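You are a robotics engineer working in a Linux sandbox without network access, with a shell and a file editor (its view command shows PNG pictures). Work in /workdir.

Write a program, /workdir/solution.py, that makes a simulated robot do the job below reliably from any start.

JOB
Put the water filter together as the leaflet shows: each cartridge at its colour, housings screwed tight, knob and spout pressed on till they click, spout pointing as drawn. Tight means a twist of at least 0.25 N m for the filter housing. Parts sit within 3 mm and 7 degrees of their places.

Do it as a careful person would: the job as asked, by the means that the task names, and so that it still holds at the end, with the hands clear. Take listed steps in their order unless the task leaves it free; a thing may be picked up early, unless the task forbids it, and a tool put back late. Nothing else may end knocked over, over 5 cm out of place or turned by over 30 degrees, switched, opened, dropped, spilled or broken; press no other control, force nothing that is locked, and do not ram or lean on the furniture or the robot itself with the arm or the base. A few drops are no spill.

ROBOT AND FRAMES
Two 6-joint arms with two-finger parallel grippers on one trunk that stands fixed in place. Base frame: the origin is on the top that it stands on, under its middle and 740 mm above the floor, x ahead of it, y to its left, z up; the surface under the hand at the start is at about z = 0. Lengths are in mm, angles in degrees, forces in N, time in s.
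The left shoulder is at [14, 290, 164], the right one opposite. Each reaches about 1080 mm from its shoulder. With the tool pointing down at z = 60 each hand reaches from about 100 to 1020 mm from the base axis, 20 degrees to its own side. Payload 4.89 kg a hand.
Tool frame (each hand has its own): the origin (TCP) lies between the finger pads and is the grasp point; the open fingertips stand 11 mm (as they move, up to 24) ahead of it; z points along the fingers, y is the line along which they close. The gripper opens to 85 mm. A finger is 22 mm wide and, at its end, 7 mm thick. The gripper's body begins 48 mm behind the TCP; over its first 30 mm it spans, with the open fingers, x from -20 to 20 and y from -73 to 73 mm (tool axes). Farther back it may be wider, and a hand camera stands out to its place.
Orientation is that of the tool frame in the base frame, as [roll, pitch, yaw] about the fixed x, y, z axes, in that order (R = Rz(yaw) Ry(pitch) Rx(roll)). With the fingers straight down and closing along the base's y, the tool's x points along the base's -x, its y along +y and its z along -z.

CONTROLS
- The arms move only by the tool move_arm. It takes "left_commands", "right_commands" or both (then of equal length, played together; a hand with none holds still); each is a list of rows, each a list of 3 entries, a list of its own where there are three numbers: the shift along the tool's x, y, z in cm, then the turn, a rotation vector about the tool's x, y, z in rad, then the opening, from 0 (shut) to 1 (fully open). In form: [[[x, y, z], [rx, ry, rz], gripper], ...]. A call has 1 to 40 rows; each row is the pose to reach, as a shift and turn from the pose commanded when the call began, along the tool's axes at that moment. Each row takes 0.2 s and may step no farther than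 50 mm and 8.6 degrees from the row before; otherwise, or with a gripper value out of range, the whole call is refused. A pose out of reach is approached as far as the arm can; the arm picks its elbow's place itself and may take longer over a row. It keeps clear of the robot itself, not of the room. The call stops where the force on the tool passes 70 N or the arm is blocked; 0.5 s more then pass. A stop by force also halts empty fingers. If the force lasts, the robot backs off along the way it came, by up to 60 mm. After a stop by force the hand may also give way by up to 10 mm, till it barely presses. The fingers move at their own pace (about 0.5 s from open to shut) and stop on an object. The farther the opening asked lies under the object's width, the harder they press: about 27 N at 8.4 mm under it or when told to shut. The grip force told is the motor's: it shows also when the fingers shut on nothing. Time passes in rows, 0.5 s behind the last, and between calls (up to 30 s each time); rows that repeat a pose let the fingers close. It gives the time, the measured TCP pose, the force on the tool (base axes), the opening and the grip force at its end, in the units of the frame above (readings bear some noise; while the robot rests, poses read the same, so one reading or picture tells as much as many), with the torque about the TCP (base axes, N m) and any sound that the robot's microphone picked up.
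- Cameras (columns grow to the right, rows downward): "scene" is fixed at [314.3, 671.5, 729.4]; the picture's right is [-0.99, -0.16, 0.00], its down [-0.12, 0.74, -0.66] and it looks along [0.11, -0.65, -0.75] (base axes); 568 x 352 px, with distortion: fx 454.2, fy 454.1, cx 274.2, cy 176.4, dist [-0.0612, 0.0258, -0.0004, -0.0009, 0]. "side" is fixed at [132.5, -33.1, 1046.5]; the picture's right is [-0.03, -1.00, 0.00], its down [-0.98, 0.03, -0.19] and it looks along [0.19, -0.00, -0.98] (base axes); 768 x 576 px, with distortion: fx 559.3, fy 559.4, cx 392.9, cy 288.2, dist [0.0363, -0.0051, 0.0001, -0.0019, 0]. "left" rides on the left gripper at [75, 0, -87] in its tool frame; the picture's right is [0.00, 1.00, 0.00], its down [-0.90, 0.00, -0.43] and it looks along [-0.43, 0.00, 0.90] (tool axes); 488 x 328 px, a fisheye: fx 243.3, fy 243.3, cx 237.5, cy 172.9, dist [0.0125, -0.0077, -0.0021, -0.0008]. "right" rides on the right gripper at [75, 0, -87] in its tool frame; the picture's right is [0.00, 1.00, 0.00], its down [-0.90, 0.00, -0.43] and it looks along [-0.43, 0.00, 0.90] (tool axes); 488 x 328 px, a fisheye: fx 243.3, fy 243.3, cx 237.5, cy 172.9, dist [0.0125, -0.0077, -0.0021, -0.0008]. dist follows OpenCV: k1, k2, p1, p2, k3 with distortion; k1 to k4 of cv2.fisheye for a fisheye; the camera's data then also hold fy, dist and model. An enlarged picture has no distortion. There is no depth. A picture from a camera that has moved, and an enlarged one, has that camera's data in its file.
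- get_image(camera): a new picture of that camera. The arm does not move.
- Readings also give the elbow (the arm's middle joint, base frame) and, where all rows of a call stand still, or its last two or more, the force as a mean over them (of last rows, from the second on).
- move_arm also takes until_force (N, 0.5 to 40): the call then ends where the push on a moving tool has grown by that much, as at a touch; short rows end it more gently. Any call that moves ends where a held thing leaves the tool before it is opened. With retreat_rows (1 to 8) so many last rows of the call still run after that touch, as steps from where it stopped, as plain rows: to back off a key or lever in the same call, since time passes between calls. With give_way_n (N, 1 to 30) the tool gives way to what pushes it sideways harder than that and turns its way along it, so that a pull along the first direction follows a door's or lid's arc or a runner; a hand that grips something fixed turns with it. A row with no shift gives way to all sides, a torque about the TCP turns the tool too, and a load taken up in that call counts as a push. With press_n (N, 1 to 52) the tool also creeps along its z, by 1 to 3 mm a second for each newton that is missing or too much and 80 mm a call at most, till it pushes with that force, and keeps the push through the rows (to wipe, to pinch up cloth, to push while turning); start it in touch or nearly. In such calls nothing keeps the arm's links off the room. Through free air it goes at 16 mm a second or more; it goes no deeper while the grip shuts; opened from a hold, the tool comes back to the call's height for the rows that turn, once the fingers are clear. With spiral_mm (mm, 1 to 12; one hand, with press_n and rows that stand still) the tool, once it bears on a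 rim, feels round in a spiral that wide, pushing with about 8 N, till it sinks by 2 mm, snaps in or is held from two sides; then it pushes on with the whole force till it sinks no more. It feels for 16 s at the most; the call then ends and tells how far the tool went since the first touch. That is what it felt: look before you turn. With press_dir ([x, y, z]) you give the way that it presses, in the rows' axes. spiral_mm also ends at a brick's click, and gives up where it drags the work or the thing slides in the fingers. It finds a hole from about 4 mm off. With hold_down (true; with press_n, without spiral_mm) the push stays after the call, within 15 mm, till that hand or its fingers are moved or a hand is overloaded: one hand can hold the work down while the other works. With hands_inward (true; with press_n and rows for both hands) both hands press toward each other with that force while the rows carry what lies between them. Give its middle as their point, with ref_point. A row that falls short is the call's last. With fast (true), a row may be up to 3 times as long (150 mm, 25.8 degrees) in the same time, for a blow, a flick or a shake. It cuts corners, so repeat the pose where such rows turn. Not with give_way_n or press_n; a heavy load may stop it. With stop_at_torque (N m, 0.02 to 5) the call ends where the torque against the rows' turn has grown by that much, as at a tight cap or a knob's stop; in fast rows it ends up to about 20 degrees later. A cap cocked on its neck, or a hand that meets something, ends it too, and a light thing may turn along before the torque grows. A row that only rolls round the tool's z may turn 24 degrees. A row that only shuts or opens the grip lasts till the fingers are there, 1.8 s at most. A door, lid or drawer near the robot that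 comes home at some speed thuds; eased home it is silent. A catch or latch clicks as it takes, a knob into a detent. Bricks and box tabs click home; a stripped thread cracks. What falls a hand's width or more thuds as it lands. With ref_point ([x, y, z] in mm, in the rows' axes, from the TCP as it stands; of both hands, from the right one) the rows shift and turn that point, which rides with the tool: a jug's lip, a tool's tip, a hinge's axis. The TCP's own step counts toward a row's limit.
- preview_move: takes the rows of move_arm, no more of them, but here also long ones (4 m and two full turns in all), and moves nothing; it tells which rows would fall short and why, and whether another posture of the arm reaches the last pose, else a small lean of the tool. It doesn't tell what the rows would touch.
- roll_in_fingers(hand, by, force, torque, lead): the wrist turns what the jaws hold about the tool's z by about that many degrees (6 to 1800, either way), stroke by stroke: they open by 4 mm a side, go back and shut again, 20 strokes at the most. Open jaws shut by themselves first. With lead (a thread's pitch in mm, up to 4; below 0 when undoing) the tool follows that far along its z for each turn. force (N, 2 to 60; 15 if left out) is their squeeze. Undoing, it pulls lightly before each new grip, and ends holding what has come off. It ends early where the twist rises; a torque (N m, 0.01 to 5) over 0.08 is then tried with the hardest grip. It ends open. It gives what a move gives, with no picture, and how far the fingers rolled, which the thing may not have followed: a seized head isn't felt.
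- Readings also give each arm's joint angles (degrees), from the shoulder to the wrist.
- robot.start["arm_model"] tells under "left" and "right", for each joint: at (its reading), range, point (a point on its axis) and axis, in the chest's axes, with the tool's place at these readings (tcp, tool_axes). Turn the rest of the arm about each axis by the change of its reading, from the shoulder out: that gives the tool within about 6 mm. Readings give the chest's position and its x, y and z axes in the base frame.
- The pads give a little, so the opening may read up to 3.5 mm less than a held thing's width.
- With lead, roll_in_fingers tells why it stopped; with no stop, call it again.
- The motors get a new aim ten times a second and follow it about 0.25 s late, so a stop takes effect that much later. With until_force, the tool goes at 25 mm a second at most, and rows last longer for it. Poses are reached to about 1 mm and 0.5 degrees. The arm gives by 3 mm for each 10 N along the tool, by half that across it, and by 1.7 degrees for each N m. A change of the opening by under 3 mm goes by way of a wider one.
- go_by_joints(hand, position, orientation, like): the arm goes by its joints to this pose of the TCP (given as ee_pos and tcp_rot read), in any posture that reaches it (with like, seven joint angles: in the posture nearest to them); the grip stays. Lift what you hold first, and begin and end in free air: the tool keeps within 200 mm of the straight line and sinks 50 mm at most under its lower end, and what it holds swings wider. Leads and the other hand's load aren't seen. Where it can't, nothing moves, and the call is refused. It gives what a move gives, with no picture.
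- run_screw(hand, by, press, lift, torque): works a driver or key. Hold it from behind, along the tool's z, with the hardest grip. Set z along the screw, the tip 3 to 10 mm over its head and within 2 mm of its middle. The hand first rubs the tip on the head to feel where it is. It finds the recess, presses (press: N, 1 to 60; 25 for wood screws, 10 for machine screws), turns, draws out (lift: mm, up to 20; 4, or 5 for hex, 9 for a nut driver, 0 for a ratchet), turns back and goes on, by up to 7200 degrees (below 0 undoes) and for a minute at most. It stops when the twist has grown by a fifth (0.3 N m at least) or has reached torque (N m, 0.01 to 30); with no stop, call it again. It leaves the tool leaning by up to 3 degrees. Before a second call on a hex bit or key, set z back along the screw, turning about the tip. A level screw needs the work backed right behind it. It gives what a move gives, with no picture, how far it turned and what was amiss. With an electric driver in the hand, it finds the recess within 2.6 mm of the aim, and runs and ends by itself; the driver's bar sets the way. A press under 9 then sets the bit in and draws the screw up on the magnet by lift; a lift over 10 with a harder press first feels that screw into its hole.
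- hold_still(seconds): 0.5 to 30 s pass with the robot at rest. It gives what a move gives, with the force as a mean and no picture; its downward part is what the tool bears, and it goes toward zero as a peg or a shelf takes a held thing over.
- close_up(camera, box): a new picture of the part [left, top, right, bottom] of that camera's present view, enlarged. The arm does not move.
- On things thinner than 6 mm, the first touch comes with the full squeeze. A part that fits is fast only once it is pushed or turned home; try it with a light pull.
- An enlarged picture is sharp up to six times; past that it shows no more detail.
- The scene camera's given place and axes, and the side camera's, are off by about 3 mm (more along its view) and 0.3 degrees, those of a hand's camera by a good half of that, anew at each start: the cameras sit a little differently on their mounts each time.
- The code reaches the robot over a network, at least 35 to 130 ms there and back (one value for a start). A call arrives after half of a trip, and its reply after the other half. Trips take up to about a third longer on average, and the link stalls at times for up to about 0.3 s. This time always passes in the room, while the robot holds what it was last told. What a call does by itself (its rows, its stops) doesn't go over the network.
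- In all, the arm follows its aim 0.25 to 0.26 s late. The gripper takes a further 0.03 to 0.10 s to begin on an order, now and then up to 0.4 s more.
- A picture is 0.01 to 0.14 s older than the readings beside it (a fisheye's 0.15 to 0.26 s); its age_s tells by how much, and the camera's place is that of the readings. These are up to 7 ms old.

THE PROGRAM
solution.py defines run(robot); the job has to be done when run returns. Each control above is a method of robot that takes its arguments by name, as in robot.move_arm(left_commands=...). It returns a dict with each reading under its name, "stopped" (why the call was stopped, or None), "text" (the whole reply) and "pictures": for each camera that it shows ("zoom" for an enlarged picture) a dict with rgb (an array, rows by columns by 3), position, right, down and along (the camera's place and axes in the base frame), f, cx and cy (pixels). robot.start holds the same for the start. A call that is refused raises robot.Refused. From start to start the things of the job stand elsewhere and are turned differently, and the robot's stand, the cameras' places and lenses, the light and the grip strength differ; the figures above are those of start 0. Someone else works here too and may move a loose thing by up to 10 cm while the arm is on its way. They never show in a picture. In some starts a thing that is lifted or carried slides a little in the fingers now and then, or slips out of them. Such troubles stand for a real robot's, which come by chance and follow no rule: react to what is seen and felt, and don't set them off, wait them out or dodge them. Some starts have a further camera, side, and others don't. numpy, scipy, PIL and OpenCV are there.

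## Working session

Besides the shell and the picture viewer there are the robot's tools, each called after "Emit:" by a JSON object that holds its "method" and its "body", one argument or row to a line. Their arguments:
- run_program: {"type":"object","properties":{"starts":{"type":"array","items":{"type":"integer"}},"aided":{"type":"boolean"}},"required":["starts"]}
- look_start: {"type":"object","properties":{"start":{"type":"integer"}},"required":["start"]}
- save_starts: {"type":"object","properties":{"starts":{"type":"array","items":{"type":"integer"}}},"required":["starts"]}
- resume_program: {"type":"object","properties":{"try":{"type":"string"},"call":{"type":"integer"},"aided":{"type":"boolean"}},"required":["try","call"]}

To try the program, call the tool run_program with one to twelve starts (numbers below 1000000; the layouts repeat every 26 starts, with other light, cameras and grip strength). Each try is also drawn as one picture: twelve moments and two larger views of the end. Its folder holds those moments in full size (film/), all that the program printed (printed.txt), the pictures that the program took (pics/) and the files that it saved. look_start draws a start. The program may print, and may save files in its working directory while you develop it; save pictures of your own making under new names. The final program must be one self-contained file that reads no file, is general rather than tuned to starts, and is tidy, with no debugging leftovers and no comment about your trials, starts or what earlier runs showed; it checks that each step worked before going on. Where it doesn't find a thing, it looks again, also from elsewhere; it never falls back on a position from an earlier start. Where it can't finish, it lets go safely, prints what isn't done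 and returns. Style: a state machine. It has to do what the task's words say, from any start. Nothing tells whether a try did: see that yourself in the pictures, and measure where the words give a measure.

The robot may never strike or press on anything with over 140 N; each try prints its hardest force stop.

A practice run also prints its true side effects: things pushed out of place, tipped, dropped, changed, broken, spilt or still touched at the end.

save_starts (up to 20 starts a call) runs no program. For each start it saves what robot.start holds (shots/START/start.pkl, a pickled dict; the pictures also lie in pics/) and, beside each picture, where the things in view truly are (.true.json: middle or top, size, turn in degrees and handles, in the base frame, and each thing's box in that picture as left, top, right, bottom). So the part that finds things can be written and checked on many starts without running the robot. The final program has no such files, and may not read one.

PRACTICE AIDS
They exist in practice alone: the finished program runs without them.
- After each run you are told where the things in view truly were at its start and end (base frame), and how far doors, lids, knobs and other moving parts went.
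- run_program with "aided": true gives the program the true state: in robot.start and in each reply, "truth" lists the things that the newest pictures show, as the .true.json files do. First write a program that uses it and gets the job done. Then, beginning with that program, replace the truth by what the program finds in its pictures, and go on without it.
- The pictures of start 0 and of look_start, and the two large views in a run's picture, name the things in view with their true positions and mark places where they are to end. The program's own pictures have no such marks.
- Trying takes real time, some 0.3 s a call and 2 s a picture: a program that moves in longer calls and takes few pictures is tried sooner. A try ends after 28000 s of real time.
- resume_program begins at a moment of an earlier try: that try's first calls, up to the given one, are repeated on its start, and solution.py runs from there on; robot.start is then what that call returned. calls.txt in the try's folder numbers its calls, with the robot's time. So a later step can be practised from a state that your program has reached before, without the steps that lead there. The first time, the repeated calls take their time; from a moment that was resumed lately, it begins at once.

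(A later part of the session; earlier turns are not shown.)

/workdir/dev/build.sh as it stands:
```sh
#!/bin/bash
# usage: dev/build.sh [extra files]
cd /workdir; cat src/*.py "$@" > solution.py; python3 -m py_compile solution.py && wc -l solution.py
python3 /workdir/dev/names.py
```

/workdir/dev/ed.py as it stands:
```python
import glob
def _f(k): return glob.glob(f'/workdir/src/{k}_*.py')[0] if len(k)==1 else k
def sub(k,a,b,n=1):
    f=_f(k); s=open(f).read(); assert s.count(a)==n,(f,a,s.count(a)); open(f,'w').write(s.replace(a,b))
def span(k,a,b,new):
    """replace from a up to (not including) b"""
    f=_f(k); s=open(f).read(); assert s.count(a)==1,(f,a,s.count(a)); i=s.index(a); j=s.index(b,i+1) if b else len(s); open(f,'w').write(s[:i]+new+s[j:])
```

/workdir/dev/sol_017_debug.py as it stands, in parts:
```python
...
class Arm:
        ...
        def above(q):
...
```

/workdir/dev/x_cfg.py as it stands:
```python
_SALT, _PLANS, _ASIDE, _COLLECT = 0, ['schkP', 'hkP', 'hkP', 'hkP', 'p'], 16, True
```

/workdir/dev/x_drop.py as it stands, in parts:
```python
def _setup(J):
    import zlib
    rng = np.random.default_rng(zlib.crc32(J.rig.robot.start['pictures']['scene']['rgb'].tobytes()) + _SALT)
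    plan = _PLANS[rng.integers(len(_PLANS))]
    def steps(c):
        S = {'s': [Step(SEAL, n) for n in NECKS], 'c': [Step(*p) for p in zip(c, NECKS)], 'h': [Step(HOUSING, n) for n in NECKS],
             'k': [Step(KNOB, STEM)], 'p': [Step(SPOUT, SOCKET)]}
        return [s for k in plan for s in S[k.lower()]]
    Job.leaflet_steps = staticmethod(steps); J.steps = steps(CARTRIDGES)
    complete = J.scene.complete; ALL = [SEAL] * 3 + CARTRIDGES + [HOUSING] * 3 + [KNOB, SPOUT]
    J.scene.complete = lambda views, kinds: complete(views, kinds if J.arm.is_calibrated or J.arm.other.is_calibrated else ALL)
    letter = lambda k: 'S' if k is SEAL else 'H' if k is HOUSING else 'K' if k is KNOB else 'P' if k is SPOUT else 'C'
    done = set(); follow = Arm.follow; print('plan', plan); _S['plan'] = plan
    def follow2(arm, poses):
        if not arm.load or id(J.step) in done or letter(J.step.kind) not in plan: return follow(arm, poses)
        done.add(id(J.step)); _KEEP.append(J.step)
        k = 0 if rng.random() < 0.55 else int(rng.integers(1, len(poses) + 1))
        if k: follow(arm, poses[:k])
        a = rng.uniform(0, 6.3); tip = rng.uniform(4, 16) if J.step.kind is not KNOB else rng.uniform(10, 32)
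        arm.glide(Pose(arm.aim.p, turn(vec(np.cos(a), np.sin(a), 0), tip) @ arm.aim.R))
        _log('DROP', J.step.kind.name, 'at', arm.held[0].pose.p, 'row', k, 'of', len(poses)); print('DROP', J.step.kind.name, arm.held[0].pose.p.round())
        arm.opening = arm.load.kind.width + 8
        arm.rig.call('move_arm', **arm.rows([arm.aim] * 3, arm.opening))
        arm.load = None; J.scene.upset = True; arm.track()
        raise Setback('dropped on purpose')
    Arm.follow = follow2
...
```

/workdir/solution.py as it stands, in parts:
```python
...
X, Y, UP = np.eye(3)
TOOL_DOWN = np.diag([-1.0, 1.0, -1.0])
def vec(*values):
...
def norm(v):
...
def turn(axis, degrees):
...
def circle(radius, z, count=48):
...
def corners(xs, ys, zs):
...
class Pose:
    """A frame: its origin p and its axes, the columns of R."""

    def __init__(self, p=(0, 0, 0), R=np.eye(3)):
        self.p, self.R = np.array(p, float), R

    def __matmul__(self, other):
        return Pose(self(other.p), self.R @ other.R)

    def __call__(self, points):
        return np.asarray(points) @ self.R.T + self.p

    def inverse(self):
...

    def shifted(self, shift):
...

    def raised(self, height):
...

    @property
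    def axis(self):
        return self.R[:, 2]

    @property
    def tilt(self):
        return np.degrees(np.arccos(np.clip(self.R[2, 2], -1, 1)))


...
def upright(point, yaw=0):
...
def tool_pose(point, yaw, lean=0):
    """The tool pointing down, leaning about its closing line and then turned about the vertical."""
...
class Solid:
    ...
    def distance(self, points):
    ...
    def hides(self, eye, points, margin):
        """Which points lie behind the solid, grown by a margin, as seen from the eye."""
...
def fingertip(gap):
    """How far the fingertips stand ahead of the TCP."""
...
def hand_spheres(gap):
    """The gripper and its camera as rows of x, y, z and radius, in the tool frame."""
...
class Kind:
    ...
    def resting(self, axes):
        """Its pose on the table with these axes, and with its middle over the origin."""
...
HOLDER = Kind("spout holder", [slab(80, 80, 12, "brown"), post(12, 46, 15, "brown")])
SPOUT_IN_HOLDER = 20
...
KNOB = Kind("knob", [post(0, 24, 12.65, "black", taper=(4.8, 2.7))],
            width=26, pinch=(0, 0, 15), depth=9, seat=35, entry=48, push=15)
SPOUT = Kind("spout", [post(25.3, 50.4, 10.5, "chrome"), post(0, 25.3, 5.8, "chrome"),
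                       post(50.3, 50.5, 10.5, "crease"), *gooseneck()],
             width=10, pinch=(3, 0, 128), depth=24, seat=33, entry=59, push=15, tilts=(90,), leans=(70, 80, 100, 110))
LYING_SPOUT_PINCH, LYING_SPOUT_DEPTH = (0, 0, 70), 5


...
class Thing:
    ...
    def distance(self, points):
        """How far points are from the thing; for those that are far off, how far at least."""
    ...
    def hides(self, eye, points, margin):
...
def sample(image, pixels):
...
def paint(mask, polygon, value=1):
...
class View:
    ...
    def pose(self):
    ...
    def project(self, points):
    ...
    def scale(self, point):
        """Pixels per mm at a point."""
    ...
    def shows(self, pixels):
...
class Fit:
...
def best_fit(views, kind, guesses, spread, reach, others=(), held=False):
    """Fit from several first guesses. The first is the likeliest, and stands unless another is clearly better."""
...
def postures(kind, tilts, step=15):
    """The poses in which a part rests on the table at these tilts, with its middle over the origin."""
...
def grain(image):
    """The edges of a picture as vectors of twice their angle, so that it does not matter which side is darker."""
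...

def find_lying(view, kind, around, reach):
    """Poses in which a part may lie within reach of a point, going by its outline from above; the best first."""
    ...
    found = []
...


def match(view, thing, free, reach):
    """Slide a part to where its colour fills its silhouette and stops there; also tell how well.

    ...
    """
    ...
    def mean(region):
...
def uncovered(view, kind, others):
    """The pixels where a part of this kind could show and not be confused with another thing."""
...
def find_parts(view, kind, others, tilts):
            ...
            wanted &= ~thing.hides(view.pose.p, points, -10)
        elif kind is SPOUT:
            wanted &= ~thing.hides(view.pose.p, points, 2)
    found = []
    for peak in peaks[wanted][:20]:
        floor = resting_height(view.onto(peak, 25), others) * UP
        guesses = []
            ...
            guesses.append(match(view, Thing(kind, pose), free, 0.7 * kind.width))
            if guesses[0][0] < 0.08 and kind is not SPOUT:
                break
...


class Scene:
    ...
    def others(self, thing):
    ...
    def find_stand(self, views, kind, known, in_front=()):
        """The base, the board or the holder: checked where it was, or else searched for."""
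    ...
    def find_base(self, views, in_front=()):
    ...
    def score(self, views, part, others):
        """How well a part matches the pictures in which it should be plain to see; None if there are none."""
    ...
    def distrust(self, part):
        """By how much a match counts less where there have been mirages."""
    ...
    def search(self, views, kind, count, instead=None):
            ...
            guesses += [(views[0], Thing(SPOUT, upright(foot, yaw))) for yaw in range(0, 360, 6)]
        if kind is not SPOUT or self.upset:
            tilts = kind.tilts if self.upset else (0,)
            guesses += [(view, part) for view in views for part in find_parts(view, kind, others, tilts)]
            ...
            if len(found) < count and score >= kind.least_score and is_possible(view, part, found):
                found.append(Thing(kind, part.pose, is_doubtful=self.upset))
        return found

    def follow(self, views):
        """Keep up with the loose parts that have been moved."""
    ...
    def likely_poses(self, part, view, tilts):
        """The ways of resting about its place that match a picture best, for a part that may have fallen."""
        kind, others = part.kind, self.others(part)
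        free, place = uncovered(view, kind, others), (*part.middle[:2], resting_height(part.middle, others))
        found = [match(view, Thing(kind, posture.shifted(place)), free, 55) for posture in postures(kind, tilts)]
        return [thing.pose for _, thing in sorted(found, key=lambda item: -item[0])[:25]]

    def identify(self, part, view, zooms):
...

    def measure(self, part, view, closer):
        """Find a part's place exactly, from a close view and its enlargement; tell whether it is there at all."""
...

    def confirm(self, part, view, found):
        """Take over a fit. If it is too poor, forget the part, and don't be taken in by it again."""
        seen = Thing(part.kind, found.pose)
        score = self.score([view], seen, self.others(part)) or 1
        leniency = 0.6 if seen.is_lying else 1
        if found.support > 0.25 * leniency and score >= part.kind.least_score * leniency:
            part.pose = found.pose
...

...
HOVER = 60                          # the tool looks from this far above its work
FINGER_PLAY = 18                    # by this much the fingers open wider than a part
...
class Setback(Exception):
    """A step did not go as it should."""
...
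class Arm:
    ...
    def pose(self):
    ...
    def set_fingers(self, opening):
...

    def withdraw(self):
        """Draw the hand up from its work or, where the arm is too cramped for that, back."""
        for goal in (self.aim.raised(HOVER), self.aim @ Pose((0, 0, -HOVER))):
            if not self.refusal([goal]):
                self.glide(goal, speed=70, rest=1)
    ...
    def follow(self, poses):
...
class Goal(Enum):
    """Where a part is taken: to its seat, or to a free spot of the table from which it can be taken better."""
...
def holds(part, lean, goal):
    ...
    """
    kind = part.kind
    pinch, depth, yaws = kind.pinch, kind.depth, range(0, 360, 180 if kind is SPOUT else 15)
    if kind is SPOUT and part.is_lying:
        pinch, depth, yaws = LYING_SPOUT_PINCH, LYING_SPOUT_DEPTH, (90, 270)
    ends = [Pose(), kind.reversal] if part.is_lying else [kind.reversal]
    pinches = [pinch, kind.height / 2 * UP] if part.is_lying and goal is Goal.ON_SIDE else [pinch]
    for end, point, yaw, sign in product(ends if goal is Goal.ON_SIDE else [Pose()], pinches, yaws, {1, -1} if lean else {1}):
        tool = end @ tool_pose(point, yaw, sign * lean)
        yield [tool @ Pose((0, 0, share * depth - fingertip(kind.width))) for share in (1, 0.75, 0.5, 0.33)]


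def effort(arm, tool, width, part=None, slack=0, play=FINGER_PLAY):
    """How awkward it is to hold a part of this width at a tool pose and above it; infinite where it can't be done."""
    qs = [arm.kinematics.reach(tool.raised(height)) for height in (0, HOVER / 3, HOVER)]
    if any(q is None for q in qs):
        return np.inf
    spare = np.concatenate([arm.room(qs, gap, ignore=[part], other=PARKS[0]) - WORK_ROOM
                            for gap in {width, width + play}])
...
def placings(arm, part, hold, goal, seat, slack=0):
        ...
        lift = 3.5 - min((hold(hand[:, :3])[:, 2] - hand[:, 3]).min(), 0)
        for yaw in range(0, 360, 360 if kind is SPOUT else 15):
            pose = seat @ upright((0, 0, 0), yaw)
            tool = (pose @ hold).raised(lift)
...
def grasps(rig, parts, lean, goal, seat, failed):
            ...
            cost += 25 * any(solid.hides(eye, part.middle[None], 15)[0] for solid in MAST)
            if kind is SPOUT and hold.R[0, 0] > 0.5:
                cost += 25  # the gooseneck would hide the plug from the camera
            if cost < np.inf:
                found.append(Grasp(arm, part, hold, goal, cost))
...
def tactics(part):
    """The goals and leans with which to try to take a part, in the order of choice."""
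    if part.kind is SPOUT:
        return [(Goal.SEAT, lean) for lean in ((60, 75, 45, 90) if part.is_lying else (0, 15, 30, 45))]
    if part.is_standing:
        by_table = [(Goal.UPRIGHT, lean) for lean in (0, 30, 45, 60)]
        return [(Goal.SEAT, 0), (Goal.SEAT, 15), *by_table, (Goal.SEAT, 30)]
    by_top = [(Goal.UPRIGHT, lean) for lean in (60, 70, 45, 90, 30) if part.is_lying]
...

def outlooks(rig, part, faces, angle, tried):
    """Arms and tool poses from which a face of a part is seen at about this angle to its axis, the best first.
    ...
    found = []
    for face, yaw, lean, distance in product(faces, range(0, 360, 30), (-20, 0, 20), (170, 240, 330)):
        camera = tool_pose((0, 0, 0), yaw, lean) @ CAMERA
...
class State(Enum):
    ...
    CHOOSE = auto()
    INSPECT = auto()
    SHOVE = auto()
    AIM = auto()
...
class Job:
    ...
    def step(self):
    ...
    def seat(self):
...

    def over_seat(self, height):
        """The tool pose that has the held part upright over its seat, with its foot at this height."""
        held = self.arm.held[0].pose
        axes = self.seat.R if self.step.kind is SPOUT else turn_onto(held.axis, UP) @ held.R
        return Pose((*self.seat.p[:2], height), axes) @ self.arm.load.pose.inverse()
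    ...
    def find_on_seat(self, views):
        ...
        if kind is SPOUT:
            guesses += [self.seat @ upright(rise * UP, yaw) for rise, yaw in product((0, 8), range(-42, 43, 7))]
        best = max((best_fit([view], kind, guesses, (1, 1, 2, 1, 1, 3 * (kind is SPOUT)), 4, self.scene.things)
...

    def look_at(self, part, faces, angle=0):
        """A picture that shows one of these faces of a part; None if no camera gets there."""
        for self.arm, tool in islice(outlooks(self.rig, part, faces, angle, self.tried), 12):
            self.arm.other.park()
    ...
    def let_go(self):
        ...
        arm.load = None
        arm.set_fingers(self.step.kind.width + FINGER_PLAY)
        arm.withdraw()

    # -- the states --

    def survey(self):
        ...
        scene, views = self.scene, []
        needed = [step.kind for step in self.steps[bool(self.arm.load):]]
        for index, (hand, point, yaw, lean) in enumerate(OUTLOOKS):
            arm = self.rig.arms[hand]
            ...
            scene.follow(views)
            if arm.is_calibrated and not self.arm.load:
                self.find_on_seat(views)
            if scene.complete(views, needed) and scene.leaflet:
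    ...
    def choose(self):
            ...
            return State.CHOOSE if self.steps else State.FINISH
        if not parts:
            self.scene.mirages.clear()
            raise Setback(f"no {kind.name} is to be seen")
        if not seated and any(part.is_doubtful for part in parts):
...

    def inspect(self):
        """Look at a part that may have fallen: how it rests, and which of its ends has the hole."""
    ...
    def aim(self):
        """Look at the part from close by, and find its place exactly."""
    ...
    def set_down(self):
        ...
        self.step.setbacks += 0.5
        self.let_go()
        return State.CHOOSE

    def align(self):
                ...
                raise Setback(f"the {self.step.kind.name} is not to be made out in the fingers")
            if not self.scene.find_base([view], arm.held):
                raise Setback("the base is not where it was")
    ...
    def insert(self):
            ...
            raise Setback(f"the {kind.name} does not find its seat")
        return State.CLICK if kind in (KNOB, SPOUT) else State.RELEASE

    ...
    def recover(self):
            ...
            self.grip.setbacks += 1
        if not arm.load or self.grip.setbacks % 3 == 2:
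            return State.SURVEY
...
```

```bash
cd /workdir && cat > /tmp/e2.py <<'EOF'
import sys; sys.path.insert(0,'/workdir/dev')
from ed import *
# parts
sub('c', ''', push=15, tilts=(90,), leans=(70, 80, 100, 110))
LYING_SPOUT_PINCH, LYING_SPOUT_DEPTH = (0, 0, 70), 5
''', ''', push=15, tilts=(90,))
TUBE_PINCHES, TUBE_DEPTH = [(0, 0, 80), (0, 0, 100), (0, 0, 66)], 6     # for a spout that has fallen
''')
# vision
span('d', 'def find_lying(', 'def match(', '''def find_lying(view, kind, around, reach, others=()):
    """Poses in which a part may lie within reach of a point, going by its outline from above; the best first."""
    cell, half = 1.5, kind.height / 2 + 20
    steps = np.arange(-reach - half, reach + half, cell)
    pixels = view.project(corners(around[0] + steps, around[1] + steps, [kind.width / 2]))
    pixels = pixels.reshape(len(steps), -1, 2).swapaxes(0, 1)
    plan = sample(cv2.GaussianBlur(view.light, (0, 0), view.scale(around) * cell / 3), pixels)
    edges = grain(plan) * (view.shows(pixels) * sample(uncovered(view, kind, others), pixels))[..., None]
    edges, found = cv2.GaussianBlur(edges, (0, 0), 1), []
    for posture in postures(kind, [90], step=4):
        shape = np.zeros((int(2 * half / cell),) * 2, np.float32)
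        for solid in kind.solids:
            paint(shape, cv2.convexHull(np.float32(posture(solid.hull)[:, :2] + half) / cell))
        stencil = grain(cv2.GaussianBlur(shape, (0, 0), 0.8) / 4)
        _, score, _, (column, row) = cv2.minMaxLoc(cv2.matchTemplate(edges, stencil, cv2.TM_CCORR))
        place = around[:2] + steps[[column, row]] + half
        found.append((score / norm(stencil).sum(), posture.shifted((*place, 0))))
    return [pose for _, pose in sorted(found, key=lambda item: -item[0])]


''')
sub('d', '''        elif kind is SPOUT:
            wanted &= ~thing.hides(view.pose.p, points, 2)
''', '')
sub('d', ' < 0.08 and kind is not SPOUT:', ' < 0.08:')
# scene
sub('e', '        if kind is not SPOUT or self.upset:\n', '        if kind is not SPOUT:\n')
sub('e', 'found.append(Thing(kind, part.pose, is_doubtful=self.upset))', 'found.append(Thing(kind, part.pose, is_doubtful=self.upset and kind is not SPOUT))')
sub('e', '''    def measure(self, part, view, closer):''', '''    def fit_standing_spout(self, zoom, feet):
        """The best fit of a spout that stands at one of these points, whichever way it points."""
        guesses = [upright(foot, yaw) for foot, yaw in product(feet, range(0, 360, 8))]
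        return best_fit([zoom], SPOUT, guesses, (1, 1, 2, 1, 1, 3), 4, self.things)

    def fit_fallen_spout(self, zooms, around, reach, others):
        """The best fit of a spout that lies within reach of a point, flat or with one end on something."""
        eye, guesses = zooms[-1].pose.p, []
        for flat in find_lying(zooms[-1], SPOUT, around, reach, others)[:8]:
            middle, across = Thing(SPOUT, flat).middle, np.cross(UP, flat.axis)
            for dip, roll in product((3, 10, 18, -12), (0, -25, 25)):
                askew = Thing(SPOUT, SPOUT.resting(turn(across, dip) @ flat.R @ turn(UP, roll)))
                place = eye + (middle - eye) * (askew.middle - eye)[2] / (middle - eye)[2]
                guesses.append(askew.pose.shifted(place - askew.middle))
        return best_fit(zooms, SPOUT, guesses, (4, 4, 4, 5, 5, 5), 6, others)

    def measure(self, part, view, closer):''')
sub('e', '''        kind, others = part.kind, self.others(part)
        guesses = self.likely_poses(part, view, kind.tilts)
''', '''        kind, others = part.kind, self.others(part)
        if kind is SPOUT:
            return self.confirm(part, view, self.fit_fallen_spout(zooms, part.middle, 40, others))
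        guesses = self.likely_poses(part, view, kind.tilts)
''')
sub('e', '''        score = self.score([view], seen, self.others(part)) or 1
        leniency = 0.6 if seen.is_lying else 1
''', '''        score = part.kind is SPOUT or self.score([view], seen, self.others(part)) or 1
        leniency = 0.6 if seen.is_lying and part.kind is not SPOUT else 1
''')
# arm
sub('f', '''    def withdraw(self):
        """Draw the hand up from its work or, where the arm is too cramped for that, back."""
        for goal in (self.aim.raised(HOVER), self.aim @ Pose((0, 0, -HOVER))):
''', '''    def withdraw(self, backward=False):
        """Draw the hand up from its work or, if asked or where the arm is too cramped for that, back."""
        for goal in (self.aim.raised(HOVER), self.aim @ Pose((0, 0, -HOVER)))[backward:]:
''')
# plan
span('g', '''    kind = part.kind
    pinch, depth, yaws''', 'def effort(', '''    kind = part.kind
    pinches, depth, yaws, leans = [kind.pinch], kind.depth, range(0, 360, 15), {lean, -lean}
    ends = [Pose()]
    if kind is SPOUT and part.is_lying:
        pinches, depth, leans = TUBE_PINCHES, TUBE_DEPTH, [lean]     # with the plug on the camera's side
    elif kind is SPOUT:
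        yaws = (0, 180)
    elif goal is Goal.ON_SIDE and part.is_lying:
        ends, pinches = [Pose(), kind.reversal], [kind.pinch, kind.height / 2 * UP]
    elif goal is Goal.ON_SIDE:
        ends = [kind.reversal]
    for end, pinch, yaw, lean in product(ends, pinches, yaws, leans):
        tool = end @ tool_pose(pinch, yaw, lean)
        yield [tool @ Pose((0, 0, share * depth - fingertip(kind.width))) for share in (1, 0.75, 0.5, 0.33)]


''')
sub('g', '''        for yaw in range(0, 360, 360 if kind is SPOUT else 15):
''', '''        for yaw in range(0, 360, 15) if kind is not SPOUT else range(-105, 106, 15) if part.is_lying else [0]:
''')
sub('g', '''            if kind is SPOUT and hold.R[0, 0] > 0.5:
                cost += 25  # the gooseneck would hide the plug from the camera
''', '''            if kind is SPOUT:
                cost += 25 * (hold.R[0, 0] > 0.5)   # the gooseneck would hide the plug from the camera
                hand = hand_spheres(kind.width + FINGER_PLAY)
                cost += 0 if np.all(part.distance((part.pose @ hold)(hand[:, :3])) > hand[:, 3]) else np.inf
''')
sub('g', 'def outlooks(rig, part, faces, angle, tried):', 'def outlooks(rig, part, faces, angle, nearest, tried):')
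sub('g', '(-20, 0, 20), (170, 240, 330)):', '(-20, 0, 20), nearest + vec(0, 70, 160)):')
# job
sub('h', '    INSPECT = auto()\n', '    TRACE = auto()\n    INSPECT = auto()\n')
sub('h', '''        axes = self.seat.R if self.step.kind is SPOUT else turn_onto''', '''        axes = self.seat.R if self.step.kind is SPOUT and not self.holds_tube else turn_onto''')
sub('h', '''    def over_seat(self, height):''', '''    @property
    def holds_tube(self):
        """Whether a fallen spout is in the hand. It is only stood in its socket, and then taken anew from above."""
        return self.step.kind is SPOUT and self.grip.part.is_lying

    def over_seat(self, height):''')
sub('h', 'product((0, 8), range(-42, 43, 7))]', 'product((0, 8), (-14, -7, 7, 14))]')
sub('h', '''    def look_at(self, part, faces, angle=0):''', '''    def look_at(self, part, faces, angle=0, nearest=170):''')
sub('h', 'outlooks(self.rig, part, faces, angle, self.tried)', 'outlooks(self.rig, part, faces, angle, nearest, self.tried)')
sub('h', '''        arm.set_fingers(self.step.kind.width + FINGER_PLAY)
        arm.withdraw()

    # --''', '''        arm.set_fingers(self.step.kind.width + FINGER_PLAY)
        arm.withdraw(backward=self.holds_tube)

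    # --''')
sub('h', '''        needed = [step.kind for step in self.steps[bool(self.arm.load):]]
''', '''        is_sought = not self.arm.load and self.step.kind is not SPOUT
        needed = [step.kind for step in self.steps[not is_sought:]]
''')
sub('h', '''            if arm.is_calibrated and not self.arm.load:
''', '''            if arm.is_calibrated and is_sought:
''')
sub('h', '''        if not parts:
            self.scene.mirages.clear()
''', '''        if not parts and kind is SPOUT:
            return State.TRACE
        if not parts:
            self.scene.mirages.clear()
''')
sub('h', '''    def inspect(self):''', '''    def trace(self):
        """Look for the spout from close by: in its socket, in its holder, and lying around them."""
        scene = self.scene
        stands = [[self.seat.raised(rise).p for rise in (0, 8, 16)]]
        stands += [[scene.holder.pose.raised(SPOUT_IN_HOLDER).p]] if scene.holder else []
        around = np.mean([feet[0] for feet in stands], axis=0) + circle(230, 0, 6)
        for place, feet in [(feet[0], feet) for feet in stands] + [(place, []) for place in around]:
            place = place * (1, 1, 0)
            view = self.look_at(None, [Pose(place + 30 * UP, TOOL_DOWN)], 25, nearest=300)
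            if not view:
                continue
            zoom = self.arm.zoom(view, np.r_[place + circle(190, 0), [place + 200 * UP]])
            fits = [scene.fit_fallen_spout([zoom], place, 140, scene.things)]
            if feet:
                scene.find_base([view])
                fits.append(scene.fit_standing_spout(zoom, feet))
            found = max(fits, key=lambda found: found.evidence)
            part = Thing(SPOUT, found.pose, is_doubtful=found is fits[0])
            if found.support > 0.35 + scene.distrust(part):
                scene.loose.append(part)
                return State.CHOOSE
        raise Setback("no spout is to be seen")

    def inspect(self):''')
sub('h', '''        if part.kind is SPOUT:
            scene.holder = scene.find_stand([view], HOLDER, scene.holder) or scene.holder
        scene.follow([view])
''', '''        if part.kind is SPOUT:
            scene.holder = scene.find_stand([view], HOLDER, scene.holder) or scene.holder
        else:
            scene.follow([view])
''')
sub('h', '''            if not self.scene.find_base([view], arm.held):''', '''            if not self.holds_tube and not self.scene.find_base([view], arm.held):''')
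sub('h', '''        return State.CLICK if kind in (KNOB, SPOUT) else State.RELEASE''', '''        return State.CLICK if kind in (KNOB, SPOUT) and not self.holds_tube else State.RELEASE''')
sub('h', '''        self.let_go()
        return State.CHECK''', '''        self.let_go()
        return State.TRACE if self.holds_tube else State.CHECK''')
sub('h', '''        if not arm.load or self.grip.setbacks % 3 == 2:''', '''        if self.step.kind is SPOUT:
            self.scene.loose = [part for part in self.scene.loose if part.kind is not SPOUT]
        if not arm.load or self.grip.setbacks % 3 == 2:''')
EOF
python3 /tmp/e2.py && dev/build.sh && python3 - <<'EOF'
import sys; sys.path.insert(0,'/workdir')
from solution import *
for lean in (60,-60):
    T=tool_pose((0,0,80),0,lean); print(lean,'plug in tool frame',T.inverse()((0,0,0)).round())
EOF
```

```text
2000 solution.py
unused globals []
unused methods []
unknown attrs set()
60 plug in tool frame [69.  0. 40.]
-60 plug in tool frame [-69.   0.  40.]
```

```bash
cd /workdir && python3 - <<'EOF'
import sys; sys.path.insert(0,'/workdir/dev')
from ed import *
f='/workdir/dev/x_drop.py'
sub(f,"done = set();","done = [];")
sub(f,"if not arm.load or id(J.step) in done or letter(J.step.kind) not in plan: return follow(arm, poses)","if not arm.load or done.count(id(J.step)) >= (_DROPS if J.step.kind is SPOUT else 1) or letter(J.step.kind) not in plan or J.holds_tube: return follow(arm, poses)")
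sub(f,"done.add(id(J.step))","done.append(id(J.step))")
sub(f,"rng.random() < 0.55","rng.random() < (0.25 if J.step.kind is SPOUT else 0.55)")
EOF
echo "_SALT, _PLANS, _DROPS = 1, ['hkP'], 2" > dev/x_cfg.py; dev/build.sh dev/debug.py dev/x_drop.py dev/x_cfg.py
```

```text
2111 solution.py
unused globals []
unused methods []
unknown attrs set()
```

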